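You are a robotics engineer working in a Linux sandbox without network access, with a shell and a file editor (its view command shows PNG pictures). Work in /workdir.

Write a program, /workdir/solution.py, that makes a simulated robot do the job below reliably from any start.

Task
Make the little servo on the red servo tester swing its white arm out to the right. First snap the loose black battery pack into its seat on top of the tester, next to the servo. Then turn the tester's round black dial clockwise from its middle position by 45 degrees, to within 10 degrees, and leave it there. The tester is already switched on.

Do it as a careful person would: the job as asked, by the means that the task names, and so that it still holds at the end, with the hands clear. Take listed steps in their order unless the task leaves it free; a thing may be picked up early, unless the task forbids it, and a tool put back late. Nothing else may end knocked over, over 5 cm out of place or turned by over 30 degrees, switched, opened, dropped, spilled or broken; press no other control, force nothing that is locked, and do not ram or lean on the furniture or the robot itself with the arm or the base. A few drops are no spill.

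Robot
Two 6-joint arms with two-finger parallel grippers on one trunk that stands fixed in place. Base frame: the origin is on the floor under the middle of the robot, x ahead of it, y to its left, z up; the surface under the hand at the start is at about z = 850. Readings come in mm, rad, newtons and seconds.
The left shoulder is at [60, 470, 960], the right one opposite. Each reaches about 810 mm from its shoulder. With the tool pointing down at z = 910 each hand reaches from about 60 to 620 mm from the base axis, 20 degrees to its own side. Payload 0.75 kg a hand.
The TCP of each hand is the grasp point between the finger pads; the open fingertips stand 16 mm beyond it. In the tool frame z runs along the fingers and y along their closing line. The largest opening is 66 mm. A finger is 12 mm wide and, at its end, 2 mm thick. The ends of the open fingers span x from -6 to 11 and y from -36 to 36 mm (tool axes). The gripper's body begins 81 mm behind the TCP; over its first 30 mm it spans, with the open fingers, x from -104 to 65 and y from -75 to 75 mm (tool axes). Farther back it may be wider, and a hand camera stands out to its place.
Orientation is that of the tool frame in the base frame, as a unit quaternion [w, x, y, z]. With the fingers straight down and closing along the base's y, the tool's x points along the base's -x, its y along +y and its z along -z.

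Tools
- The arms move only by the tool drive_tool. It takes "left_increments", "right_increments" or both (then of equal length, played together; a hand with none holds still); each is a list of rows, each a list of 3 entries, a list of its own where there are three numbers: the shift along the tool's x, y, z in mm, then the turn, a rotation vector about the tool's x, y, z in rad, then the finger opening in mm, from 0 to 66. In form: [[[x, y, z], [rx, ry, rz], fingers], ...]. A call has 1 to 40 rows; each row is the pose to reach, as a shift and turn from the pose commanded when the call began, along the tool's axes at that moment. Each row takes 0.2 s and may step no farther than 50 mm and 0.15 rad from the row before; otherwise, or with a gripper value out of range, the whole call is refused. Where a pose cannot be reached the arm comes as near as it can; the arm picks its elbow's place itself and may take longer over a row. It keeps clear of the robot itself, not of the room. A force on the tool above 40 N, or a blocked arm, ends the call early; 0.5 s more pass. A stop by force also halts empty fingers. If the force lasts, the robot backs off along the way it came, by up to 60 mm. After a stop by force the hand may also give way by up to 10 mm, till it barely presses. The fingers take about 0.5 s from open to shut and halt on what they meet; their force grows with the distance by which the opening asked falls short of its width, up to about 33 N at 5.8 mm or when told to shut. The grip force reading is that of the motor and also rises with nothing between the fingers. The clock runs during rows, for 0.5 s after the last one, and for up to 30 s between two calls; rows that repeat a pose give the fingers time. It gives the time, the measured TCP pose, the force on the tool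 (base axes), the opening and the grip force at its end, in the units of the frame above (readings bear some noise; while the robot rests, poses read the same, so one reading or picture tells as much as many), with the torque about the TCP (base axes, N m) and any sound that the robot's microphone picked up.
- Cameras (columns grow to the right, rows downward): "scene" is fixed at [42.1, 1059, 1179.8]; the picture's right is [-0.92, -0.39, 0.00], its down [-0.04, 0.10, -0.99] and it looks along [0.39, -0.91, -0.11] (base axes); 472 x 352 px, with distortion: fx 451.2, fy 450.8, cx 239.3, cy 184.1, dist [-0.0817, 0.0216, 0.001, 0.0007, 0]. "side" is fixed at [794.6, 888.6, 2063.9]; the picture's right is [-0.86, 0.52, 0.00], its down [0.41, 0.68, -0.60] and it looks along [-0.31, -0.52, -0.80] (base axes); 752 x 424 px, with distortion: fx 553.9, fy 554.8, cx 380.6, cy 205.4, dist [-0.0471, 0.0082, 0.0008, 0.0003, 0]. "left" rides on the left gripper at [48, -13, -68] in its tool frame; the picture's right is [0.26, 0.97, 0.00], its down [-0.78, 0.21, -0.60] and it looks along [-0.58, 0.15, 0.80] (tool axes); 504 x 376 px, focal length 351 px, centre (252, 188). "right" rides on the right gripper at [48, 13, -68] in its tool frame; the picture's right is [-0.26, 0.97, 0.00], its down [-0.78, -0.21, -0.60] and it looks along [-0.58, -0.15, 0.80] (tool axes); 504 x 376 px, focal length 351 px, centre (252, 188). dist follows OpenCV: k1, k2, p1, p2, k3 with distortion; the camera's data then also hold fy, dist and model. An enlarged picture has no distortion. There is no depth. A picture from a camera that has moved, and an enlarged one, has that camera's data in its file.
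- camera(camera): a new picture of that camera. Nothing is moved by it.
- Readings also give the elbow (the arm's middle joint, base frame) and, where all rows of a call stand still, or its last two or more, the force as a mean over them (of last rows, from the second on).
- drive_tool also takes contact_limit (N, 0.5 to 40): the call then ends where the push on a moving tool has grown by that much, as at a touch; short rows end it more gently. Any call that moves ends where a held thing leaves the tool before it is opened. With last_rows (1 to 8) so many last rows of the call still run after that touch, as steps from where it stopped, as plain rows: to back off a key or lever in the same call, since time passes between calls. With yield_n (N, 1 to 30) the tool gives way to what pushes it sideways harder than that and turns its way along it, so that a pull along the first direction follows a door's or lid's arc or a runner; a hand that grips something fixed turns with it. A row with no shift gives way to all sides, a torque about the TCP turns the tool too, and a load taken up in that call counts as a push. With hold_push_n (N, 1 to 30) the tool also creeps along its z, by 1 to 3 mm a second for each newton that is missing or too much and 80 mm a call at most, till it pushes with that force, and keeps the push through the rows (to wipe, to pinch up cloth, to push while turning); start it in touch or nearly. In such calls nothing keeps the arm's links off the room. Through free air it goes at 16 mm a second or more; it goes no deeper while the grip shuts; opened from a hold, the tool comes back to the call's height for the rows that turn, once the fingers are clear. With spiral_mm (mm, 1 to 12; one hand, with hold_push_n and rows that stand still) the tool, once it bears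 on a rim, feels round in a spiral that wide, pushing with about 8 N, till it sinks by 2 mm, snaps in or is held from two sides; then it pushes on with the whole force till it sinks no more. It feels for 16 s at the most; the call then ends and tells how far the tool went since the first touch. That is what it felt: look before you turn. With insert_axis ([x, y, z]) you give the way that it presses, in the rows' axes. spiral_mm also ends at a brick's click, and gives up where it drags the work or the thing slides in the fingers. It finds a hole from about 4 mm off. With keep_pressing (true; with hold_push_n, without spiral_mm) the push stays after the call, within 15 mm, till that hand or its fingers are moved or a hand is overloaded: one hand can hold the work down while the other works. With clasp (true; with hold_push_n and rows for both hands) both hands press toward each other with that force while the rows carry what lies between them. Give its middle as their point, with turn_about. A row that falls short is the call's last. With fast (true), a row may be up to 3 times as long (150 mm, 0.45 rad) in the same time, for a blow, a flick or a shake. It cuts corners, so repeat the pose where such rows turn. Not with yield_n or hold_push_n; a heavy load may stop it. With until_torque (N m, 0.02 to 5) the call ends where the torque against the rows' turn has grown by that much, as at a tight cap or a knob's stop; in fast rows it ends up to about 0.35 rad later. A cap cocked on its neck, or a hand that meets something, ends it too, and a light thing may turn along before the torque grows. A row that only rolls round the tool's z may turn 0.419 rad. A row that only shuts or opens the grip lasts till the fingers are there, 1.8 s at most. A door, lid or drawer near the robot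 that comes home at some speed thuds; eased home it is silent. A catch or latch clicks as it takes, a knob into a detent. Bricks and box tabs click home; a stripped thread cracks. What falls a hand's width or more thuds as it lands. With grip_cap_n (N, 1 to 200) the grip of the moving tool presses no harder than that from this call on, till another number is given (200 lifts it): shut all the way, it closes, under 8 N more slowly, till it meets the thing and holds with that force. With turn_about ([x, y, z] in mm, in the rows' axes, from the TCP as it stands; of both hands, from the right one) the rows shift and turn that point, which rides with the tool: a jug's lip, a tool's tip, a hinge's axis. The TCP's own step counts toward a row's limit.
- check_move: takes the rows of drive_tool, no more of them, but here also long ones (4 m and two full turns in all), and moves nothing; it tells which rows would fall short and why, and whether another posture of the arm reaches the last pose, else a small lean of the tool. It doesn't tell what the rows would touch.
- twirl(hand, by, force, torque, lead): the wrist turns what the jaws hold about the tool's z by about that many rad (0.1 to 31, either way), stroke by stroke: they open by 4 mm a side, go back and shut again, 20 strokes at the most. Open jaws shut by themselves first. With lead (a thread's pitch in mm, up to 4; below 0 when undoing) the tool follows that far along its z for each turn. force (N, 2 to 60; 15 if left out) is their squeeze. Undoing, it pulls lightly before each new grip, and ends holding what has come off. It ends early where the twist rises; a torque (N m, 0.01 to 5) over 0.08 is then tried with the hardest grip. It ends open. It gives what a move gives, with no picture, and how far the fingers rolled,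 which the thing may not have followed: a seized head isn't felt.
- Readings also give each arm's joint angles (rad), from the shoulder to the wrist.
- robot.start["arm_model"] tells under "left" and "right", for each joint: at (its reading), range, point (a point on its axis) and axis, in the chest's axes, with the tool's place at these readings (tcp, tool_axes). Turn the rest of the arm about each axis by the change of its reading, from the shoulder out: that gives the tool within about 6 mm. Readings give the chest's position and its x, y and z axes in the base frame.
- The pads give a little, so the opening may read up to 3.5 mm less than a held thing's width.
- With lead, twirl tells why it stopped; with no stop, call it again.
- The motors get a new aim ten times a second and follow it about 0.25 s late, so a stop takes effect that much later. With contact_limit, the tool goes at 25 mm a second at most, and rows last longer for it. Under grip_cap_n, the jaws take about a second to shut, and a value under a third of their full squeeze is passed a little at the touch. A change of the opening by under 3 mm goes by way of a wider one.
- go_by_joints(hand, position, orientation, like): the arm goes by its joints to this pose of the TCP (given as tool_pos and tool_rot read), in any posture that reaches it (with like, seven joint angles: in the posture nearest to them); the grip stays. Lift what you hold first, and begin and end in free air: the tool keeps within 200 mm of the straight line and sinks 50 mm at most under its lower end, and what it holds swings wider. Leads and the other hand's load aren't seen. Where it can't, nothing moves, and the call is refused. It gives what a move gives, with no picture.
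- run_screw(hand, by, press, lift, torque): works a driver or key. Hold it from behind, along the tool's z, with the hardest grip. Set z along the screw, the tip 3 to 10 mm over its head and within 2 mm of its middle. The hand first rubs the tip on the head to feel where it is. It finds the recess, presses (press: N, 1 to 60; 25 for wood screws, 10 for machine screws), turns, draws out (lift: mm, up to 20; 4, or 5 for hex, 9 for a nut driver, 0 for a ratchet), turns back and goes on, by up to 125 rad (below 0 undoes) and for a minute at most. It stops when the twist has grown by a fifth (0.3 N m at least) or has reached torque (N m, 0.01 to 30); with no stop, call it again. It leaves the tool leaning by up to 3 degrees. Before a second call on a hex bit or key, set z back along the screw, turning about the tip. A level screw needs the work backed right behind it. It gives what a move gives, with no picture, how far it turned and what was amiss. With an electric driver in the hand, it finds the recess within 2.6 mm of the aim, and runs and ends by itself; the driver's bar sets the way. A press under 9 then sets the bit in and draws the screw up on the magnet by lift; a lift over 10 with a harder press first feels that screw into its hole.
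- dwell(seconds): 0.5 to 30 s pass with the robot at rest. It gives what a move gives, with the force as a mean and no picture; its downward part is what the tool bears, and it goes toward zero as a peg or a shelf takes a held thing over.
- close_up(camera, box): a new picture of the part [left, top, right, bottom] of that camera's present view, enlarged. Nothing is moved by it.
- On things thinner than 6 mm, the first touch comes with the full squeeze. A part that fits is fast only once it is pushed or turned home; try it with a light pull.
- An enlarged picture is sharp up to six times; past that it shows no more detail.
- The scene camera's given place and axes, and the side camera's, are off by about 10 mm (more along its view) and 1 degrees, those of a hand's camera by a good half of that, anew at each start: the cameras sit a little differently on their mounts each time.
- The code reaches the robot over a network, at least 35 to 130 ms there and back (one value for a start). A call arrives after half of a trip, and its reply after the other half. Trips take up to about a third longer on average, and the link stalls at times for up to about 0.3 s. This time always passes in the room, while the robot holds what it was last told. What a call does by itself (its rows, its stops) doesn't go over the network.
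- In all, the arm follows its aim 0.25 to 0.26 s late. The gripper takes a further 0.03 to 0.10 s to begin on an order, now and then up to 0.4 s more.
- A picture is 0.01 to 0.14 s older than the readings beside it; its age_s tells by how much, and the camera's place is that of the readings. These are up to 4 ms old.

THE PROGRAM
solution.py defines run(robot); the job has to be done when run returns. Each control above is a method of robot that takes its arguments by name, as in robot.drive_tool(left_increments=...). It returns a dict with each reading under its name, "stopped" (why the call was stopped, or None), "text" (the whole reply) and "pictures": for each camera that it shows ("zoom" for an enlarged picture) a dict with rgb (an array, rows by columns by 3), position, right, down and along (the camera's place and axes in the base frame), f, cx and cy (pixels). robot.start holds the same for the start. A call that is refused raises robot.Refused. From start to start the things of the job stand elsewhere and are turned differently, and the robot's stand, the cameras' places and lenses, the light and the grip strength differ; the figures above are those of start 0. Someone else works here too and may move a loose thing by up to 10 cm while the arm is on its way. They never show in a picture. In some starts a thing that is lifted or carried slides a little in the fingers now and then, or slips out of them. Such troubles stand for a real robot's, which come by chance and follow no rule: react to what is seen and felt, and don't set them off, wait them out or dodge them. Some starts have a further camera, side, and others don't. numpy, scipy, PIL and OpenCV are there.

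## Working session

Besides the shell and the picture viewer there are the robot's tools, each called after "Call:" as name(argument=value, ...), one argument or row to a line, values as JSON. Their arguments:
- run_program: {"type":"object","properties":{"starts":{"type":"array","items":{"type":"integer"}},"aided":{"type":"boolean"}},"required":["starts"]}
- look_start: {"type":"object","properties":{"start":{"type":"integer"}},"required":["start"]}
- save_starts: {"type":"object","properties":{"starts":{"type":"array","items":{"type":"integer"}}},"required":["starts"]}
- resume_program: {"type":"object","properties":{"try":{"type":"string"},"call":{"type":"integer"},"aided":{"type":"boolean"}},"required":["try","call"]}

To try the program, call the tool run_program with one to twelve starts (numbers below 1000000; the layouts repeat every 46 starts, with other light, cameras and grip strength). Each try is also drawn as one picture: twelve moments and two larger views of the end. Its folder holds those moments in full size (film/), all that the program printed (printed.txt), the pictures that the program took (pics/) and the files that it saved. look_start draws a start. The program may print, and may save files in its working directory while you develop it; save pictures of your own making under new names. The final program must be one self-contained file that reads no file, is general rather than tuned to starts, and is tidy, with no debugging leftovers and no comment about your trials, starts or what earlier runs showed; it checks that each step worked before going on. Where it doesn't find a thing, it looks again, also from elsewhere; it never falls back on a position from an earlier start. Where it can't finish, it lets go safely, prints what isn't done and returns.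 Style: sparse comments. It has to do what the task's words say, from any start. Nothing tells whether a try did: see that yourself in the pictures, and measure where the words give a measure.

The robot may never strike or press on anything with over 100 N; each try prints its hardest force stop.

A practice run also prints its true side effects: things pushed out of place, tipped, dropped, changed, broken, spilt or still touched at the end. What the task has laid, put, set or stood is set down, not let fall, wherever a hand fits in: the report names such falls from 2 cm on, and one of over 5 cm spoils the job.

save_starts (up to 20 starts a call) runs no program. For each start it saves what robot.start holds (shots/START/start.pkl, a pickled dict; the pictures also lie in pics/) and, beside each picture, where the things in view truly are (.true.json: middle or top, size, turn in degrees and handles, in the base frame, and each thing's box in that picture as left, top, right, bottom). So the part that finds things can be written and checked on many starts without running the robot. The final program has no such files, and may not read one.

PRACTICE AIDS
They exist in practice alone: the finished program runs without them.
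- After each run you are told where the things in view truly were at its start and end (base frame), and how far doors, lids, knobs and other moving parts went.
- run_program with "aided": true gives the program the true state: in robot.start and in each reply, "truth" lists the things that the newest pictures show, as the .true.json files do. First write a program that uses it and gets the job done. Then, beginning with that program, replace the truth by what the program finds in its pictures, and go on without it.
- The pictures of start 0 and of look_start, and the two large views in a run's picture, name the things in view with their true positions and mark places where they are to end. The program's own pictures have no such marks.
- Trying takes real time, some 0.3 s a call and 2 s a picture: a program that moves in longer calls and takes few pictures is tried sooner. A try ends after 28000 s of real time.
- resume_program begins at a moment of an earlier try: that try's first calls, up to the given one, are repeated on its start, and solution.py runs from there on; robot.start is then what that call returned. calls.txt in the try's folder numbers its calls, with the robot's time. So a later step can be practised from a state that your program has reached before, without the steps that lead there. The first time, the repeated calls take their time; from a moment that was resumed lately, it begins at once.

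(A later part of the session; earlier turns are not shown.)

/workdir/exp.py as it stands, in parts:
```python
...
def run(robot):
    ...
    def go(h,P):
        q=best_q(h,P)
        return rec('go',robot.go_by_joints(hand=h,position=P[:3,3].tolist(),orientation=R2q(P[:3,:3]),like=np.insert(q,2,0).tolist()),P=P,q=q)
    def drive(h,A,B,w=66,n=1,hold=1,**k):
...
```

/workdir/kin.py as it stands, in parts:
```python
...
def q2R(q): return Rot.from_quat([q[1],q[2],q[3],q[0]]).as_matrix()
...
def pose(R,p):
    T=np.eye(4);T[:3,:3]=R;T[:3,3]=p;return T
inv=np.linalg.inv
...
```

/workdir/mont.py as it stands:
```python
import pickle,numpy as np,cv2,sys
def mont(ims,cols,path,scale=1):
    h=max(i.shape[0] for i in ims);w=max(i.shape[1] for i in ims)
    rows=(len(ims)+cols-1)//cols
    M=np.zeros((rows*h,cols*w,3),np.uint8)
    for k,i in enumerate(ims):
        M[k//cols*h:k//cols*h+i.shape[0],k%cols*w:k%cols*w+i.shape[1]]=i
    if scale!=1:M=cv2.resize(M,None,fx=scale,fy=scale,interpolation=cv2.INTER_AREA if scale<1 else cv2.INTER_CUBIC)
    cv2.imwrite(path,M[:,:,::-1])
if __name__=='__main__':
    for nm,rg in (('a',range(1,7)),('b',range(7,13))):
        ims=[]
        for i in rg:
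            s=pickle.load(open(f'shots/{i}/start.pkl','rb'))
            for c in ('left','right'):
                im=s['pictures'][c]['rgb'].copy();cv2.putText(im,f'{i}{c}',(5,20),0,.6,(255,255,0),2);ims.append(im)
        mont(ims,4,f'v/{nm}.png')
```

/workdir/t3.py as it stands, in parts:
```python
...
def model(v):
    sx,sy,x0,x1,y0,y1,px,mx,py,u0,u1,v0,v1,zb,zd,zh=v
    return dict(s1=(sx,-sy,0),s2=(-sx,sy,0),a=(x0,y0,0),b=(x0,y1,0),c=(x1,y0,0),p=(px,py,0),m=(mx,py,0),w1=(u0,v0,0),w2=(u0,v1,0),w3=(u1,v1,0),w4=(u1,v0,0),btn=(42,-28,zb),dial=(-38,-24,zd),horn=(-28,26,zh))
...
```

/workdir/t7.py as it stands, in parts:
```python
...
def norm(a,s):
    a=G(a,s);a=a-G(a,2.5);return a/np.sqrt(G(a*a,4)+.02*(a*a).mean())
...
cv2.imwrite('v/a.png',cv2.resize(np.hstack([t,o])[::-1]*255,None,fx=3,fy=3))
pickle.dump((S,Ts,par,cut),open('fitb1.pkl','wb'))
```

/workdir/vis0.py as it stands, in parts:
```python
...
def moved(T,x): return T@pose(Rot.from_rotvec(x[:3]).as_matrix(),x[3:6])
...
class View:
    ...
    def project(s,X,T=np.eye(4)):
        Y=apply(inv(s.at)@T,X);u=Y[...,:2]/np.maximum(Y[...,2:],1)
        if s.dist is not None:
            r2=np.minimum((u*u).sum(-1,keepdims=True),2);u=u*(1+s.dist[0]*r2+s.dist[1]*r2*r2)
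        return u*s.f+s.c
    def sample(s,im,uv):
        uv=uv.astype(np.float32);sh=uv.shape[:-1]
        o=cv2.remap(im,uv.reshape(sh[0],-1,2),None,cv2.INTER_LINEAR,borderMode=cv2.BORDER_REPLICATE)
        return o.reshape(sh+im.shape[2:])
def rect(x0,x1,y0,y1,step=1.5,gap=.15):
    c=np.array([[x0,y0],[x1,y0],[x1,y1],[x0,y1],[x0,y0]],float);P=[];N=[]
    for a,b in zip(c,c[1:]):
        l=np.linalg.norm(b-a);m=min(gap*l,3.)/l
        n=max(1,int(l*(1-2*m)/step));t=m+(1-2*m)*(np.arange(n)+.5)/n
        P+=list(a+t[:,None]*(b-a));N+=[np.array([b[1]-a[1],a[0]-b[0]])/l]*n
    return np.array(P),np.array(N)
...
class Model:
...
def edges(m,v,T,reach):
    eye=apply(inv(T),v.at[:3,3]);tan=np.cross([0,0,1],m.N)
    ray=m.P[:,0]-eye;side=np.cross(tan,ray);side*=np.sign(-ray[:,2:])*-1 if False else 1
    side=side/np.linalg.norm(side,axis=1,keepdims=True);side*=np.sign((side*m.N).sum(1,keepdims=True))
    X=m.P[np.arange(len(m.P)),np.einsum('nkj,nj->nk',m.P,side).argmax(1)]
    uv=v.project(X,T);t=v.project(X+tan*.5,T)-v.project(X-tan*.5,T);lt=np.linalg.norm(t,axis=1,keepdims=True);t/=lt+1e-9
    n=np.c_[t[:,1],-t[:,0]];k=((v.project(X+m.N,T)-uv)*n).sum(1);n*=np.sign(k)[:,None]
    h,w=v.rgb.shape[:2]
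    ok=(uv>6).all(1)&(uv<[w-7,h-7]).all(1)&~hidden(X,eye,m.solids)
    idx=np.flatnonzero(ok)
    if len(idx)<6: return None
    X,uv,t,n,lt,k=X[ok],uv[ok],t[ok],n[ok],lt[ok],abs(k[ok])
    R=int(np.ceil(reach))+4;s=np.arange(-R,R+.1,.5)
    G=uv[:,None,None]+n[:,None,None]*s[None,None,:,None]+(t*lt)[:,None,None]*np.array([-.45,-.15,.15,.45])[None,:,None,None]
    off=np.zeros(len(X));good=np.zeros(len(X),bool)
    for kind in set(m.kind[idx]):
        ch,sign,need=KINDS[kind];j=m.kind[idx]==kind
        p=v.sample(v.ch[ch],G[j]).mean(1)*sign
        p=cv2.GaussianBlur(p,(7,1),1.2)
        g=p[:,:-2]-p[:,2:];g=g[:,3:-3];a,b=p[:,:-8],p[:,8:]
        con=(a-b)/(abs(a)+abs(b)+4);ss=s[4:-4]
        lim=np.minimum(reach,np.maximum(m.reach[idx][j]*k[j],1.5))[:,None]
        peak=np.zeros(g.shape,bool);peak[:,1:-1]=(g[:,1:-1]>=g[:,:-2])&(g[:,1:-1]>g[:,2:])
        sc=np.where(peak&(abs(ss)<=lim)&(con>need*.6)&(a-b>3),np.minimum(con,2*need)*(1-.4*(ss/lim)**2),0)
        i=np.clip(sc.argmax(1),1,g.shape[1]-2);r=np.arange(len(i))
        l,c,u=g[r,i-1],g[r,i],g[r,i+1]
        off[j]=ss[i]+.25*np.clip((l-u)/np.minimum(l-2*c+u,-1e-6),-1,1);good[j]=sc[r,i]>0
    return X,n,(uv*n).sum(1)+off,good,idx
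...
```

View /workdir/v/a.png

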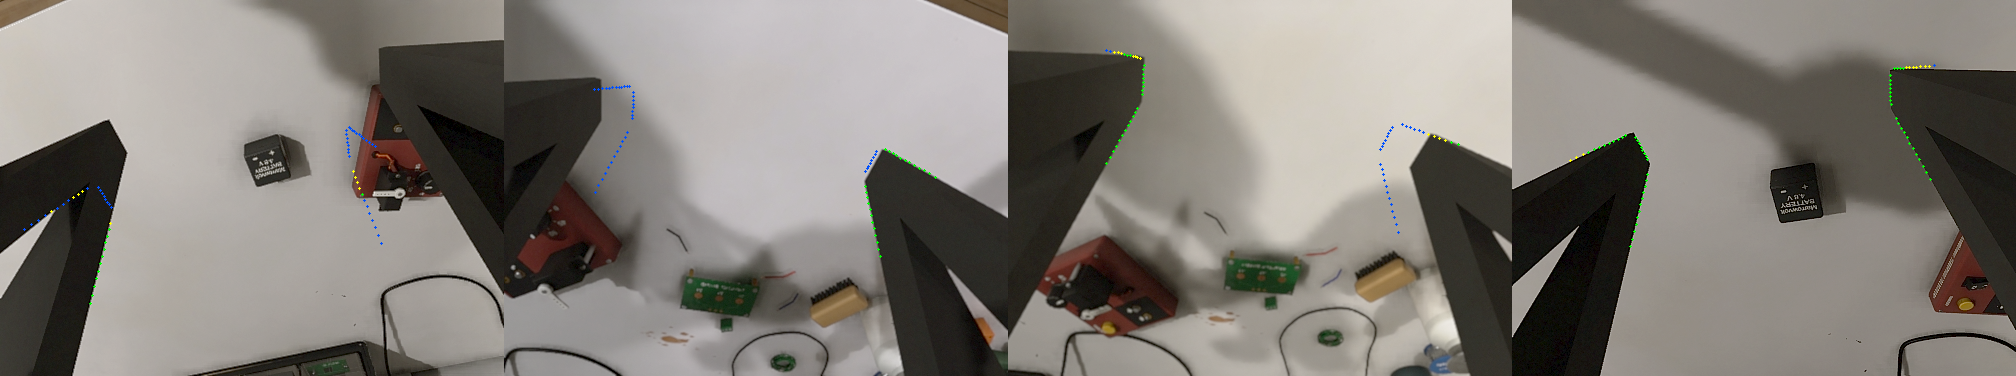

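```bash
cd /workdir; cat > t11.py <<'E'
import pickle
from vis0 import *
from mont import mont
np.set_printoptions(suppress=True,linewidth=150)
L=pickle.load(open('runs/005_start24/log.pkl','rb'));M=[]
for a,b in zip(L,L[1:]):
    if b[0] in('cams','camw'): M.append(inv(pose(q2R(a[1]['right_tool_rot']),a[1]['right_tool_pos']))@View(b[1]['pictures']['right']).at)
print(np.mean(M,0)[:3,3],np.std(M,0)[:3,3])
L=pickle.load(open('runs/004_start24/log.pkl','rb'))
for a,b in zip(L,L[1:]):
    if b[0]=='cam': print((inv(pose(q2R(a[1]['right_tool_rot']),a[1]['right_tool_pos']))@View(b[1]['pictures']['right']).at)[:3,3].round(1),end='')
print()
V=[]
for i in range(36):
    s=pickle.load(open(f'shots/{i}/start.pkl','rb'))
    for h in('left','right'):
        V.append((h,View(s['pictures'][h]),pose(q2R(s[h+'_tool_rot']),s[h+'_tool_pos'])))
print(np.array([(inv(T)@v.at)[:3,3] for h,v,T in V])[:12].round(1).reshape(-1,6))
def pts(p,h):
    k=1 if h=='right' else -1;X=[];Tn=[]
    for s in(1,-1):
        c=np.array([[p[0],p[1],-14],[p[2],33,16],[p[3],33,16],[p[4],p[5],-14]])*[1,s*k,1]
        if s==-1: c[0,:2]=p[6],p[7]*s*k
        for a,b in zip(c,c[1:]):
            t=np.linspace(.12,.88,10);X+=list(a+t[:,None]*(b-a));Tn+=[(b-a)/np.linalg.norm(b-a)]*10
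    return np.array(X),np.array(Tn)
def normals(v,U,X,Tn):
    uv=v.project(X,U);t=v.project(X+Tn,U)-uv;t/=np.linalg.norm(t,axis=1,keepdims=True);n=np.c_[t[:,1],-t[:,0]]
    for s in (slice(0,30),slice(30,60)): n[s]*=np.sign(((uv[s]-uv[s].mean(0))*n[s]).sum())
    return uv,n
p=np.array([-8,33,-2.2,8.5,19,33,-8,33.]);D=[]
G=np.stack(np.meshgrid(*[np.arange(-14,14.1,1.)]*3),-1).reshape(-1,3)
for h,v,T in V:
    X,Tn=pts(p,h);uv,n=normals(v,T,X,Tn);lg=cv2.GaussianBlur(np.log(v.rgb.sum(2)+20),None,1.5)
    uv=v.project(X[None]+G[:,None],T)
    sc=np.clip(v.sample(lg,uv+4*n)-v.sample(lg,uv-4*n),-1,.8).mean(1)
    D.append(moved(T,np.r_[0,0,0,G[sc.argmax()]]))
N=len(p)
for outer in range(8):
    n=N+6*len(V);H=np.eye(n)*1e-3;b=np.zeros(n);inl=[]
    for k,(h,v,T) in enumerate(V):
        X,Tn=pts(p,h);uv,nn=normals(v,D[k],X,Tn);s=np.arange(-8,8.1,.25)
        pr=v.sample(cv2.GaussianBlur(v.rgb.sum(2),None,.8),uv[:,None]+nn[:,None]*s[:,None]);g=pr[:,4:]-pr[:,:-4];i=g.argmax(1);good=g.max(1)>10
        d=(uv*nn).sum(1)+s[2:-2][i];f=lambda X,U:(v.project(X,U)*nn).sum(1)-d
        r=f(X,D[k]);J=np.stack([(f(pts(p+e,h)[0],D[k])-r)/.001 for e in np.eye(N)*.001]+[(f(X,moved(D[k],e))-r)/e.sum() for e in np.diag([1e-4]*3+[.01]*3)],1)
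        w=good/(1+(r/(4 if outer<3 else 1))**2)**2*.5;ix=np.r_[:N,N+6*k:N+6+6*k];H[np.ix_(ix,ix)]+=J.T@(J*w[:,None]);b[ix]+=J.T@(w*r)
        E=inv(T)@D[k];e=np.r_[Rot.from_matrix(E[:3,:3]).as_rotvec(),E[:3,3]];W=1/np.array([.01]*3+[4]*3)**2
        H[ix[N:],ix[N:]]+=W;b[ix[N:]]+=W*e;inl.append(np.r_[e[:3]*57.3,e[3:],(good&(abs(r)<1)).mean(),np.median(abs(r))])
    x=-np.linalg.solve(H,b);p+=x[:N];D=[moved(U,x[N+6*k:]) for k,U in enumerate(D)]
inl=np.array(inl);print(p.round(2));print(inl.mean(0).round(2),inl.std(0).round(2),np.sort(inl[:,-2]).round(2)[:12],abs(inl).max(0).round(1))
E
python3 t11.py
```

```text
[ 48.58295124  11.29078483 -68.31596066] [0.20883542 0.20112655 0.14933185]
[ 49.2  12.2 -67.8][ 48.6  11.4 -68.2][ 49.2  12.6 -67.5][ 48.7  11.3 -67.9][ 49.3  12.9 -67.2][ 46.7  13.3 -69. ][ 46.8  14.1 -68.5][ 46.4  12.2 -68.8][ 48.3  11.  -68.4][ 49.4  12.2 -67.7][ 48.1  10.9 -68.6][ 46.9  13.8 -68.8][ 48.4  14.1 -68.7]
[[ 48.1 -12.9 -67.5  47.1  11.3 -68.7]
 [ 48.2 -12.6 -68.   47.3  11.6 -69. ]
 [ 46.6 -12.7 -67.5  47.2  13.8 -68.6]
 [ 48.5 -12.3 -67.7  50.6  11.9 -66.5]
 [ 46.8 -12.5 -68.   47.4  13.8 -68.3]
 [ 48.5 -12.9 -67.6  46.9  11.1 -68.6]]
[-11.92  35.59  -1.63   8.81  14.61  46.91 -11.18  35.34]
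[-0.04  0.    0.09  0.   -0.1   0.11  0.93  0.28] [0.24 0.16 0.34 5.24 3.69 6.09 0.11 0.21] [0.33 0.62 0.65 0.65 0.77 0.82 0.83 0.85 0.88 0.88 0.88 0.88] [ 0.9  0.4  1.4 13.9  9.1 13.1  1.   2. ]
```

```bash
cd /workdir; mkdir -p src; python3 - <<'E'
import pickle,numpy as np
from vis0 import *
S,Ts,par,cut=pickle.load(open('fitb1.pkl','rb'))
# silhouettes against the label frame
def build(p): return Model([('black',rect(p[0],p[1],p[2],p[3],1.5,.2),[(p[4],0),(-p[5],0),(-p[5]*.3,p[5]*.3),(0,p[5])])])
p=np.array([-22,22,-24,24,-29.5,3.5])
for it in range(6):
    m=build(p);Js=[];rs=[];ws=[]
    for vs,T in zip(S,Ts):
        for v in vs:
            X,n,d,good,idx=edges(m,v,T,2.5*v.f[0]/351);ring=np.linalg.norm(m.P[idx]-X[:,None],axis=2).argmin(1)
            f=lambda X:(v.project(X,T)*n).sum(1)-d
            r=f(X);Js.append(np.stack([(f(build(p+e).P[idx,ring])-r)/1e-4 for e in np.eye(6)*1e-4],1));rs.append(r);ws.append(good/(1+(r/.7/v.f[0]*351)**2)**2)
    J=np.vstack(Js);r=np.concatenate(rs);w=np.concatenate(ws);p=p-np.linalg.solve(J.T@(J*w[:,None])+np.eye(6),J.T@(w*r))
print(p.round(2),w.mean())
for k in range(len(cut)-1): print(par[cut[k]:cut[k+1]].round(2).tolist())
E
```

```text
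Traceback (most recent call last):
  File "<stdin>", line 13, in <module>
IndexError: index 104 is out of bounds for axis 0 with size 104
```

```bash
cd /workdir; python3 - <<'E'
import pickle,numpy as np
from vis0 import *
S,Ts,par,cut=pickle.load(open('fitb1.pkl','rb'))
def build(p):
    P,N=rect(-22,22,-24,24,1.5,.2)
    P=P+np.c_[np.where(N[:,0]<-.5,p[0]+22,np.where(N[:,0]>.5,p[1]-22,0)),np.where(N[:,1]<-.5,p[2]+24,np.where(N[:,1]>.5,p[3]-24,0))]
    return Model([('black',(P,N),[(p[4],0),(-p[5],0),(-p[5]*.3,p[5]*.3),(0,p[5])])])
p=np.array([-22,22,-24,24,-29.5,3.5])
for it in range(8):
    m=build(p);Js=[];rs=[];ws=[]
    for vs,T in zip(S,Ts):
        for v in vs:
            X,n,d,good,idx=edges(m,v,T,2.5*v.f[0]/351);ring=np.linalg.norm(m.P[idx]-X[:,None],axis=2).argmin(1)
            f=lambda X:(v.project(X,T)*n).sum(1)-d
            r=f(X);Js.append(np.stack([(f(build(p+e).P[idx,ring])-r)/1e-4 for e in np.eye(6)*1e-4],1));rs.append(r);ws.append(good/(1+(r/.7/v.f[0]*351)**2)**2)
    J=np.vstack(Js);r=np.concatenate(rs);w=np.concatenate(ws);p=p-np.linalg.solve(J.T@(J*w[:,None])+np.eye(6),J.T@(w*r))
print(p.round(2),w.mean())
print([par[cut[k]:cut[k+1]].round(2).tolist() for k in range(len(cut)-1)])
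E
```

```text
[-21.46  21.72 -24.38  23.88 -26.74   2.35] 0.5685043340730744
[[-16.49, 5.62, -16.27, 10.29, -14.33, 5.68, -12.32, 10.27, -12.19, 5.57], [-10.59, 8.48, -9.65, 9.12, -8.44, 8.77, -7.99, 5.33], [-8.64, 7.49, -10.5, 7.27, -10.85, 5.91, -9.77, 5.32, -8.31, 6.2], [-6.53, 8.86, -6.57, 5.5], [-6.58, 8.44, -5.4, 8.97], [-4.18, 8.83, -4.2, 5.53], [-4.2, 8.46, -3.04, 8.96], [-0.91, 8.99, -1.84, 8.31, -1.87, 6.08, -0.68, 5.24, 0.73, 5.92, 0.76, 8.33, -0.22, 9.01], [1.7, 8.85, 2.75, 5.31, 3.99, 8.9, 5.15, 5.31, 6.26, 8.82], [6.94, 8.82, 8.31, 5.24, 9.73, 8.8], [11.85, 8.92, 10.85, 8.26, 10.78, 6.05, 11.94, 5.15, 13.37, 5.78, 13.48, 8.12, 12.61, 8.88], [14.99, 10.12, 14.97, 5.38], [16.67, 9.56, 16.59, 5.49, 17.31, 5.24], [16.18, 8.75, 17.29, 8.77], [-15.14, -0.04, -12.68, -0.09, -12.12, 1.28, -12.75, 2.02, -15.08, 2.12, -15.09, -2.37, -12.47, -2.27, -11.82, -1.26, -12.76, 0.14], [-10.79, -2.4, -8.78, 2.31, -6.84, -2.43], [-10.05, -0.9, -7.71, -0.91], [-6.61, 2.03, 1.38, 1.97], [-4.86, 2.07, -4.87, -2.45], [-0.38, 1.99, -0.41, -2.49], [5.85, 1.95, 2.72, 1.97, 2.7, -2.47, 5.98, -2.5], [2.64, -0.19, 5.62, -0.21], [7.41, -2.54, 7.42, 1.96, 10.23, 1.85, 10.96, 0.89, 10.37, -0.36, 7.48, -0.53], [9.4, -0.44, 10.85, -2.6], [12.21, 1.97, 13.95, -0.73, 15.72, 1.94], [13.94, -0.54, 13.94, -2.59], [-5.42, -10.29, -5.45, -5.64, -7.87, -9.19, -4.7, -9.27], [-3.28, -9.97, -3.32, -10.35], [-0.92, -8.06, -1.66, -6.72, -0.93, -5.72, 0.54, -5.81, 1.08, -6.95, 0.51, -7.69, -1.69, -8.55, -1.38, -10.3, 0.53, -10.43, 1.2, -9.18, 0.36, -7.81], [4.22, -5.85, 6.16, -10.55, 8.14, -5.88]]
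```

```bash
cd /workdir; cat > src/p1_geom.py <<'E'
"""Snap the battery pack onto the servo tester, then turn the tester's dial 45 degrees clockwise.

Poses are 4x4 matrices in mm. The frames of the tester and of the pack lie in the middle of their top
faces, with the print upright. The readings are off by an amount that changes with the arm's posture,
so each thing is measured anew by the camera of the hand that is about to touch it.
"""
import itertools

import cv2
import numpy as np
from numpy import cos, degrees, pi, radians, sin
from numpy.linalg import inv, norm
from scipy.spatial.transform import Rotation


class Trouble(Exception):
    pass


# ---------------------------------------------------------------- geometry

def rx(a):
    return np.array([[1, 0, 0], [0, cos(a), -sin(a)], [0, sin(a), cos(a)]])


def ry(a):
    return np.array([[cos(a), 0, sin(a)], [0, 1, 0], [-sin(a), 0, cos(a)]])


def rz(a):
    return np.array([[cos(a), -sin(a), 0], [sin(a), cos(a), 0], [0, 0, 1]])


def pose(R=np.eye(3), p=(0, 0, 0)):
    T = np.eye(4)
    T[:3, :3], T[:3, 3] = R, p
    return T


def shift(x=0, y=0, z=0):
    return pose(p=(x, y, z))


def apply(T, X):
    return np.asarray(X, float) @ T[:3, :3].T + T[:3, 3]


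def rotvec(T):
    return Rotation.from_matrix(T[:3, :3]).as_rotvec()


def moved(T, x):
    return T @ pose(Rotation.from_rotvec(x[:3]).as_matrix(), x[3:])


def between(A, B, t):
    D = inv(A) @ B
    return moved(A, np.r_[rotvec(D), D[:3, 3]] * t)


def apart(A, B):
    return norm(A[:3, 3] - B[:3, 3]), norm(rotvec(inv(A) @ B))


def yaw(T):
    return np.arctan2(T[1, 0] - T[0, 1], T[0, 0] + T[1, 1])


def tilt(T):
    return np.arccos(np.clip(T[2, 2], -1, 1))


def level(T):
    return pose(rz(yaw(T)), T[:3, 3])


def wrap(a):
    return (a + pi) % (2 * pi) - pi


def leaning(heading, lean, over):
    """Tool whose fingers lean from straight down toward heading, with its camera over or under them."""
    return pose(rz(heading) @ ry(-lean) @ np.diag([1., -1, -1] if over else [-1., 1, -1]))


# ---------------------------------------------------------------- kinematics

HANDS = ("left", "right")
SIDE = {"left": -1, "right": 1}
UPPER, UPPER_BEND, FORE, TOOL = np.hypot(59.55, 300), np.arctan2(59.55, 300), 300., 200.
LOW = np.array([-3.054, -1.815, .035, -3.054, -1.832, -3.054])
HIGH = np.array([3.054, 1.221, 3.106, 3.054, 2.199, 3.054])
SHOULDER = {"left": np.array([60, 470, 960.]), "right": np.array([60, -470, 960.])}


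def skeleton(hand, q):
    """Elbow, wrist and tool pose at the joint angles q."""
    s = SIDE[hand]
    waist = rz(s * q[0])
    fore = waist @ ry(q[1] + q[2] - pi / 2)
    elbow = SHOULDER[hand] + (waist @ ry(q[1] + UPPER_BEND))[:, 2] * UPPER
    wrist = elbow + fore[:, 0] * FORE
    R = fore @ rx(s * q[3]) @ ry(q[4]) @ rx(s * q[5]) @ ry(pi / 2)
    return elbow, wrist, pose(R, wrist + R[:, 2] * TOOL)


def forward(hand, q):
    return skeleton(hand, q)[2]


def joints(hand, T):
    """Joint angles for a tool pose, or None beyond the arm's length."""
    w = T[:3, 3] - T[:3, 2] * TOOL - SHOULDER[hand]
    c = (w @ w - UPPER ** 2 - FORE ** 2) / (2 * UPPER * FORE)
    if abs(c) >= 1:
        return None
    bend, waist, s = np.arccos(c), np.arctan2(w[1], w[0]), SIDE[hand]
    upper = np.arctan2(np.hypot(w[0], w[1]), w[2]) - np.arctan2(FORE * sin(bend), UPPER + FORE * c)
    M = (rz(waist) @ ry(upper + bend - pi / 2)).T @ T[:3, :3] @ ry(-pi / 2)
    return np.array([s * waist, upper - UPPER_BEND, bend + UPPER_BEND, s * np.arctan2(M[1, 0], -M[2, 0]),
                     np.arccos(np.clip(M[0, 0], -1, 1)), s * np.arctan2(M[0, 1], M[0, 2])])

E
cat > src/p2_vis.py <<'E'

# ---------------------------------------------------------------- pictures

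class View:
    """A picture, the pose of its camera and what may hide things in it, as (pose, boxes)."""

    def __init__(self, picture, at=None, blockers=()):
        u, _, v = np.linalg.svd(np.c_[picture["right"], picture["down"], picture["along"]])
        self.at = pose(u @ v, picture["position"]) if at is None else at
        self.blockers = list(blockers)
        self.focal = np.array([picture["f"], picture.get("fy", picture["f"])])
        self.centre = np.array([picture["cx"], picture["cy"]]) - .5
        self.dist = picture.get("dist")
        self.rgb = np.asarray(picture["rgb"], np.float32)
        self.size = np.array(self.rgb.shape[1::-1])
        r, g, b = self.rgb.transpose(2, 0, 1).copy()
        self.layers = {"red": r, "green": g, "redness": r - (g + b) / 2, "yellowness": g - b}

    def project(self, X, T=np.eye(4)):
        Y = apply(inv(self.at) @ T, X)
        u = Y[..., :2] / np.maximum(Y[..., 2:], 1)
        if self.dist is not None:
            r2 = np.minimum((u * u).sum(-1, keepdims=True), 2)
            u = u * (1 + self.dist[0] * r2 + self.dist[1] * r2 * r2)
        return u * self.focal + self.centre

    def shows(self, X, T=np.eye(4), border=2):
        uv = self.project(X, T)
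        ok = ((uv > border) & (uv < self.size - 1 - border)).all(-1)
        for at, boxes in self.blockers:
            ok &= ~hidden(apply(inv(at) @ T, X), apply(inv(at), self.at[:3, 3]), boxes)
        return ok

    def on_plane(self, uv, z):
        ray = self.at[:3, :3] @ np.r_[(uv - self.centre) / self.focal, 1]
        return self.at[:3, 3] + ray * (z - self.at[2, 3]) / min(ray[2], -1e-3)


def sample(image, uv):
    flat = np.clip(uv, -9, 9000).astype(np.float32).reshape(len(uv), -1, 2)
    out = cv2.remap(image, flat, None, cv2.INTER_LINEAR, borderMode=cv2.BORDER_REPLICATE)
    return out.reshape(uv.shape[:-1] + image.shape[2:])


def blur(image, sigma):
    return cv2.GaussianBlur(np.asarray(image, np.float32), None, sigma)


def grid(x0, x1, y0, y1, step):
    return np.stack(np.meshgrid(np.arange(x0, x1 + 1e-6, step), np.arange(y0, y1 + 1e-6, step), [0.]), -1)[:, :, 0]


def hidden(X, eye, boxes):
    """Points whose line of sight enters one of the boxes (x0, x1, y0, y1, z0, z1)."""
    out = np.zeros(X.shape[:-1], bool)
    ray = eye - X + 1e-9
    for box in np.reshape(boxes, (-1, 3, 2)):
        a, b = (box[:, 0] - X) / ray, (box[:, 1] - X) / ray
        enter, leave = np.minimum(a, b).max(-1), np.maximum(a, b).min(-1)
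        out |= (enter < leave) & (enter > 0) & (enter < 1)
    return out


def rectangle(x0, x1, y0, y1, step=1.5):
    corners = np.array([[x0, y0], [x1, y0], [x1, y1], [x0, y1], [x0, y0]], float)
    points, normals = [], []
    for a, b in zip(corners, corners[1:]):
        length = norm(b - a)
        n = max(1, int(.75 * length / step))
        points += [(a + b) / 2 + (b - a) / length * step * (k - (n - 1) / 2) for k in range(n)]
        normals += [np.array([b[1] - a[1], a[0] - b[0]]) / length] * n
    return np.array(points), np.array(normals)


def circle(x, y, r, step=1.5):
    a = np.linspace(0, 2 * pi, max(8, int(2 * pi * r / step)), endpoint=False)
    normals = np.c_[cos(a), sin(a)]
    return normals * r + [x, y], normals


class Outlines:
    """Edges of upright parts: (kind, outline, [(height, inset), ...], farthest search in mm)."""

    def __init__(self, parts, solids):
        rings = max(len(part[2]) for part in parts)
        self.points = np.vstack([
            np.stack([np.c_[p - n * inset, np.full(len(p), z)] for z, inset in (profile * rings)[:rings]], 1)
            for _, (p, n), profile, _ in parts])
        self.normals = np.vstack([np.c_[n, np.zeros(len(n))] for _, (_, n), _, _ in parts])
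        self.kinds = np.array([kind for kind, (p, _), _, _ in parts for _ in p])
        self.limits = np.array([limit for _, (p, _), _, limit in parts for _ in p])
        self.solids = solids


EDGE_KINDS = {"dark": ("red", -1, .25), "light": ("green", 1, .2), "red": ("redness", 1, .45),
              "yellow": ("yellowness", 1, .35)}


def find_edges(model, view, T, reach):
    """For each visible edge point: the point, its normal in the picture, the edge's place along it, found."""
    eye = apply(inv(T), view.at[:3, 3])
    along = np.cross([0, 0, 1], model.normals)
    outward = np.cross(along, model.points[:, 0] - eye)
    outward *= np.sign((outward * model.normals).sum(1, keepdims=True))
    X = model.points[np.arange(len(along)), np.einsum("nkj,nj->nk", model.points, outward).argmax(1)]
    seen = view.shows(X, T, 6) & ~hidden(X + [0, 0, .3], eye, model.solids)
    if seen.sum() < 6:
        return None
    X, along, kinds, limits = X[seen], along[seen], model.kinds[seen], model.limits[seen]
    uv = view.project(X, T)
    along = view.project(X + along, T) - uv
    normal = np.c_[along[:, 1], -along[:, 0]] / norm(along, axis=1, keepdims=True)
    scale = ((view.project(X + model.normals[seen], T) - uv) * normal).sum(1)
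    normal *= np.sign(scale)[:, None]
    s = np.arange(-np.ceil(reach) - 3, np.ceil(reach) + 3.1, .5)
    lines = (uv[:, None, None] + normal[:, None, None] * s[:, None]
             + along[:, None, None] * np.linspace(-.45, .45, 4)[:, None, None])
    s = s[4:-4]
    offset, found = np.zeros(len(X)), np.zeros(len(X), bool)
    for kind in set(kinds):
        layer, sign, contrast = EDGE_KINDS[kind]
        mine = kinds == kind
        profile = cv2.GaussianBlur(sample(view.layers[layer], lines[mine]).mean(1) * sign, (7, 1), 1.2)
        slope, inner, outer = (profile[:, :-2] - profile[:, 2:])[:, 3:-3], profile[:, :-8], profile[:, 8:]
        step = (inner - outer) / (abs(inner) + abs(outer) + 4)
        limit = np.clip(limits[mine] * abs(scale[mine]), 1.5, reach)[:, None]
        peak = np.pad((slope[:, 1:-1] >= slope[:, :-2]) & (slope[:, 1:-1] > slope[:, 2:]), ((0, 0), (1, 1)))
        peak &= (abs(s) <= limit) & (step > .6 * contrast) & (inner - outer > 3)
        score = peak * np.minimum(step, 2 * contrast) * (1 - .4 * (s / limit) ** 2)
        row, k = np.arange(len(score)), np.clip(score.argmax(1), 1, len(s) - 2)
        a, b, c = slope[row, k - 1], slope[row, k], slope[row, k + 1]
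        offset[mine] = s[k] + .25 * np.clip((a - c) / np.minimum(a - 2 * b + c, -1e-6), -1, 1)
        found[mine] = score[row, k] > 0
    return X, normal, (uv * normal).sum(1) + offset, found


def fit_edges(model, views, T, reaches):
    """Pose that lays the model's edges on the pictures', the share of them that fit, and their number."""
    nudges = np.diag([1e-4] * 3 + [1e-2] * 3)
    for reach in reaches:
        edges = [(v, (v.focal[0] / 351) ** .5) for v in views]
        edges = [(v, unit, e) for v, unit in edges if (e := find_edges(model, v, T, reach * unit)) is not None]
        if not edges:
            return T, 0, 0

        def misses(T):
            return np.concatenate([((v.project(X, T) * n).sum(1) - at) / unit for v, unit, (X, n, at, _) in edges])

        found = np.concatenate([e[3] for _, _, e in edges])
        for share in (.5, .35, .25):
            r = misses(T)
            J = np.stack([(misses(moved(T, d)) - r) / d.sum() for d in nudges], 1)
            w = found / (1 + (r / max(reach * share, .4)) ** 2) ** 2
            damping = np.diag([30 * reach ** 2] * 3 + [.01] * 3)
            T = moved(T, -np.linalg.solve(J.T @ (J * w[:, None]) + damping, J.T @ (w * r)))
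    fits = found & (abs(misses(T)) < .8)
    return T, fits.mean(), fits.sum()


# ---------------------------------------------------------------- the tester

HEIGHT = 30.
SEAT, DIAL, BUTTON = np.array([38., 26, 0]), np.array([-38., -24, 0]), np.array([42., -28, 0])
DIAL_TOP = 18.
FLAT = [(0, 0)]
TESTER = Outlines(
    [("dark", rectangle(14, 62, 0, 52, 2), FLAT, 99),
     ("dark", rectangle(-3, 15, -42, -14, 2), FLAT, 99),
     ("dark", circle(*DIAL[:2], 13.5, 2), [(0, 0), (2, 0), (DIAL_TOP, 2.2)], 99),
     ("dark", circle(-3.6, 44, 4.6, 2.5), FLAT, 99),
     ("red", rectangle(-67.6, 67.6, -54.7, 54.7, 4), [(-24.3, 0), (-3.5, 0), (0, 3.5)], 99),
     ("yellow", circle(*BUTTON[:2], 7.8), [(0, 0), (5.6, 0), (6.6, 1)], 99),
     ("light", circle(-28, 26, 5.5), [(39.3, 0), (42.3, 0)], 4),
     ("light", rectangle(45.3, 50.7, 15.7, 18.3, 1.2), FLAT, 3),
     ("light", rectangle(25, 31, 14.7, 16.05, 2.2), FLAT, 2),
     ("light", rectangle(27.3, 28.7, 12.4, 18.4, 2.2), FLAT, 2)]
    + [("yellow", circle(x, 26, 4.45), [(0, 0), (.5, 0)], 3) for x in (28, 48)]
    + [("light", circle(x, y, 2.1), [(.3, 0)], 3) for x, y in ((-62, -49), (62, -49), (-62, 49))],
    [(-58, -18, 16, 36, 0, 36), (-65, -11, 16, 36, 24, 28), (-46, -30, -32, -16, 0, 17), (1, 11, -38, -18, 0, 6)])


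# ---------------------------------------------------------------- the pack

PACK_BOX = (-22, 22, -24, 24, -HEIGHT, 0)
LETTER_STROKES = [
@@STROKES@@]
SIGN_BOXES = [(-10, -18.23, 2.61, .64), (-10, -18.23, .64, 2.61), (10, -16.99, 2.37, 1.16)]
LABEL_STEP = .25
LABEL_GRID = grid(-19, 19, -22.5, 13, LABEL_STEP)


def draw_label(X):
    """The white print on the pack's top, 0 to 1, at the points X."""
    xy = X[..., :2]
    gap = np.min([(abs(xy - box[:2]) - box[2:]).max(-1) for box in SIGN_BOXES], 0)
    for stroke in LETTER_STROKES:
        corners = np.reshape(stroke, (-1, 2))
        for a, b in zip(corners, corners[1:]):
            t = np.clip((xy - a) @ (b - a) / ((b - a) @ (b - a)), 0, 1)
            gap = np.minimum(gap, norm(xy - a - t[..., None] * (b - a), axis=-1) - .4)
    return np.clip(.5 - gap / .3, 0, 1).astype(np.float32)


LABEL = draw_label(LABEL_GRID)


def contrast_of(image, sigma, step=LABEL_STEP):
    a = blur(image, sigma / step)
    a = a - blur(a, 2.5 / step)
    return a / np.sqrt(blur(a * a, 4 / step) + .02 * (a * a).mean() + 1e-9)


def fit_label(view, T, blurs=(1.2, 1, .8, .6, .5, .4, .3, .3, .3)):
    """Pose that lays the pack's print on the picture, and how well the two agree, up to 1."""
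    X = LABEL_GRID
    for sigma in blurs:
        seen = view.shows(X, T)
        if seen.mean() < .4:
            return T, 0
        have, want = contrast_of(sample(view.layers["green"], view.project(X, T)), sigma), contrast_of(LABEL, sigma)
        gy, gx = np.gradient((have + want) / 2, LABEL_STEP)
        ray = X - apply(inv(T), view.at[:3, 3])
        g = np.stack([gx, gy, -(gx * ray[..., 0] + gy * ray[..., 1]) / ray[..., 2]], -1)
        J, r = np.concatenate([np.cross(X, g), g], -1)[seen], (have - want)[seen]
        w = 1 / (1 + blur((have - want) ** 2, 8)[seen] / .5)
        damping = np.diag([1e5 * sigma ** 4] * 3 + [1] * 3)
        T = moved(T, -np.linalg.solve(J.T @ (J * w[:, None]) + damping, J.T @ (w * r)))
    return T, np.corrcoef(have[seen], want[seen])[0, 1]


def search_label(view, T, radius, turns, lifts):
    """The pack near the pose T: within radius, turned by one of turns, and nearer by one of lifts."""
    step, guesses = 1., []
    want = contrast_of(cv2.resize(blur(LABEL, 2), (39, 36), interpolation=cv2.INTER_AREA), .6, step)
    X = grid(-19 - radius, 19 + radius, -22.25 - radius, 12.75 + radius, step)
    toward = apply(inv(T), view.at[:3, 3])
    image = blur(view.layers["green"], .4 * view.focal[0] / norm(toward))
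    for turn, lift in itertools.product(turns, lifts):
        U = T @ pose(rz(turn), toward / norm(toward) * lift)
        score = cv2.matchTemplate(contrast_of(sample(image, view.project(X, U)), .6, step), want, cv2.TM_CCOEFF_NORMED)
        _, best, _, (x, y) = cv2.minMaxLoc(score)
        guesses.append((best, U @ shift(x * step - radius, y * step - radius)))
    fits = []
    for _, U in sorted(guesses, key=lambda guess: -guess[0])[:3]:
        fits.append(fit_label(view, U))
        if fits[-1][1] > .85:
            break
    return max(fits, key=lambda fit: fit[1])


# ---------------------------------------------------------------- the gripper

OPEN = 66.
CAMERA_AT = {"left": np.array([47.6, -12.7, -68.1]), "right": np.array([47.6, 12.7, -68.1])}
CAMERA_ALONG = {"left": np.array([-.577, .153, .802]), "right": np.array([-.577, -.153, .802])}
FINGER_OUTLINE = np.array([[-11.5, 35.5, -14], [-1.6, 33, 16], [8.8, 33, 16], [14.6, 46.9, -14]])
FINGER_SLICES = [(-5, 11, 5, 6, 16), (-8, 13, 9, -4, 6), (-12, 16, 13, -14, -4), (-17, 20, 16, -30, -14),
                 (-24, 28, 20, -55, -30), (-26, 30, 22, -81, -55)]


def finger_boxes(width):
    return [(x0, x1, *sorted((s * width / 2, s * (width / 2 + thick))), z0, z1)
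            for x0, x1, thick, z0, z1 in FINGER_SLICES for s in (-1, 1)]


def fingers_offset(shots):
    """Where the open fingertips appear, relative to where they should, in (view, tool pose) pairs."""
    t = np.linspace(.12, .88, 10)[:, None]
    sides = [(a * [1, s, 1], b * [1, s, 1]) for s in (1, -1) for a, b in zip(FINGER_OUTLINE, FINGER_OUTLINE[1:])]
    X = np.vstack([a + t * (b - a) for a, b in sides])
    along = np.repeat([(b - a) / norm(b - a) for a, b in sides], len(t), 0)
    view, tool = shots[0]
    uv = view.project(X, tool)
    along = view.project(X + along, tool) - uv
    normal = (np.c_[along[:, 1], -along[:, 0]] / norm(along, axis=1, keepdims=True)).reshape(2, -1, 2)
    uv = uv.reshape(normal.shape)
    normal = (normal * np.sign(((uv - uv.mean(1, keepdims=True)) * normal).sum((1, 2), keepdims=True))).reshape(-1, 2)
    image = np.mean([blur(np.log(v.rgb.sum(2) + 20), 1) for v, _ in shots], 0)
    best, score = np.zeros(3), 0
    for step, count, gap in ((1.5, 12, 6), (.5, 4, 3), (.15, 4, 1.5)):
        tries = best + step * np.array(list(itertools.product(range(-count, count + 1), repeat=3)))
        uv = view.project(X + tries[:, None], tool)
        scores = np.clip(sample(image, uv + gap * normal) - sample(image, uv - gap * normal), -1, gap ** .5 / 2).mean(1)
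        best, score = tries[scores.argmax()], scores.max()
    return best, score

E
python3 - <<'E'
import pickle,numpy as np,textwrap
S,Ts,par,cut=pickle.load(open('fitb1.pkl','rb'))
s=' '.join('('+', '.join(('%.2f'%v).rstrip('0').rstrip('.') for v in par[cut[k]:cut[k+1]])+'),' for k in range(len(cut)-1))
t=open('src/p2_vis.py').read().replace('@@STROKES@@',textwrap.fill(s[:-1],118,initial_indent='    ',subsequent_indent='    '))
open('src/p2_vis.py','w').write(t)
E
cat src/p1_geom.py src/p2_vis.py > lib.py
cat > t12.py <<'E'
from lib import *
import pickle,time
np.set_printoptions(suppress=True,linewidth=150,precision=2)
def rd(r,h):
    q=r[h+'_tool_rot'];return pose(Rotation.from_quat(q[1:]+q[:1]).as_matrix(),r[h+'_tool_pos'])
out=[]
for i in range(0,36,2):
    s=pickle.load(open(f'shots/{i}/start.pkl','rb'))
    for h in HANDS:
        v=View(s['pictures'][h]);T=rd(s,h);v.at[:3,3]=apply(T,CAMERA_AT[h]);t=time.time()
        o,sc=fingers_offset([(v,T)]);out.append(np.r_[o,sc])
out=np.array(out);print(out.mean(0),out.std(0),out[:,3],time.time()-t)
L=pickle.load(open('runs/004_start24/log.pkl','rb'))
for j,(a,b) in enumerate(zip(L,L[1:])):
    if b[0]=='cam':
        v=View(b[1]['pictures']['right']);T=rd(a[1],'right');v.at[:3,3]=apply(T,CAMERA_AT['right'])
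        o,sc=fingers_offset([(v,T)]);v.at[:3,3]=apply(T,CAMERA_AT['right']-o);t=time.time()
        if j>32:
            B0=pose(rz(-pi/2),[450,-200,880]);B,q=search_label(v,B0@shift(5,5,5),30,radians(np.arange(0,360,10)),(-15,0,15));D=inv(B0)@B
            z=View(L[j+2][1]['pictures']['zoom'],v.at);B2,q2=fit_label(z,B,(.5,.4,.3,.3,.3));E=inv(B)@B2
            print(o,round(sc,2),D[:3,3],degrees(rotvec(D)),round(q,2),round(q2,2),E[:3,3],degrees(rotvec(E)),round(time.time()-t,2))
        else:
            B0=pose(rz(radians(-161)),[474,-40,880]);B,q,n=max((fit_edges(TESTER,[v],B0@shift(x,y,5),(20,14,9,6,4,2,2)) for x in(-8,8) for y in(-8,8)),key=lambda o:o[1]);D=inv(B0)@B
            print(o,round(sc,2),D[:3,3],degrees(rotvec(D)),round(q,2),n,round(time.time()-t,2))
E
python3 t12.py
```

```text
[-0.05 -0.63  0.9   0.57] [5.74 3.71 5.56 0.05] [0.56 0.58 0.61 0.48 0.61 0.56 0.61 0.61 0.61 0.61 0.61 0.52 0.55 0.59 0.61 0.61 0.54 0.55 0.53 0.55 0.6  0.58 0.61 0.56 0.5  0.37 0.54 0.51 0.6
 0.61 0.61 0.57 0.61 0.57 0.61 0.61] 0.21392583847045898
[ 6.85 -2.65 -9.7 ] 0.6 [-5.32 -0.05 -1.73] [ 2.03  1.87 -0.56] 0.86 324 0.39
[ 6.8  -2.35 -9.6 ] 0.6 [-3.5  -5.18  1.92] [1.39 1.94 0.57] 0.85 322 0.33
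[ 6.85 -2.5  -9.7 ] 0.58 [-3.77 -0.69 -4.05] [ 1.89  1.59 -1.07] 0.84 317 0.34
[ 6.8 -2.5 -9.8] 0.59 [  1.13 -12.56   4.15] [1.03 1.41 1.83] 0.84 318 0.29
[ 6.65 -2.35 -9.65] 0.58 [-1.06  0.47 -8.83] [ 2.3   0.9  -0.98] 0.8 303 0.35
[ 6.65 -2.5  -9.65] 0.6 [-5.53 -2.18  1.32] [ 1.16  2.07 -0.01] 0.83 306 0.37
[  6.65  -2.4  -10.1 ] 0.54 [-5.24 -3.21  3.19] [ 0.6   2.03 -0.56] 0.8 296 0.41
[ 7.   -2.55 -9.95] 0.58 [-5.21 -0.69 -2.91] [ 1.44  1.34 -0.1 ] 0.78 282 0.31
[ 6.65 -2.35 -9.65] 0.56 [-8.83  0.12  0.66] [1.62 2.7  1.88] 0.95 0.99 [-0.07  0.03 -0.33] [-0.01  0.08 -0.04] 0.57
[  7.   -2.2 -10.1] 0.59 [ 0.99  0.23 -4.88] [4.22 0.04 0.03] 0.94 0.99 [ 0.12 -0.07 -0.37] [ 0.15  0.01 -0.  ] 0.51
[ 7.1  -2.45 -9.4 ] 0.48 [-1.65  2.31 -2.09] [ 3.42 -0.71  0.5 ] 0.93 0.99 [-0.03 -0.09 -0.25] [ 0.08 -0.11  0.04] 0.53
[ 7.   -2.35 -9.95] 0.53 [-2.62  4.5   0.61] [ 0.81 -0.29  1.21] 0.91 0.99 [-0.08  0.29 -0.37] [-0.13 -0.14 -0.03] 0.46
[ 6.65 -2.85 -9.1 ] 0.57 [-2.25  5.6   0.22] [ 1.64 -1.79  0.11] 0.88 0.96 [ 0.04  0.21 -0.3 ] [-0.02  0.18  0.16] 0.55
```

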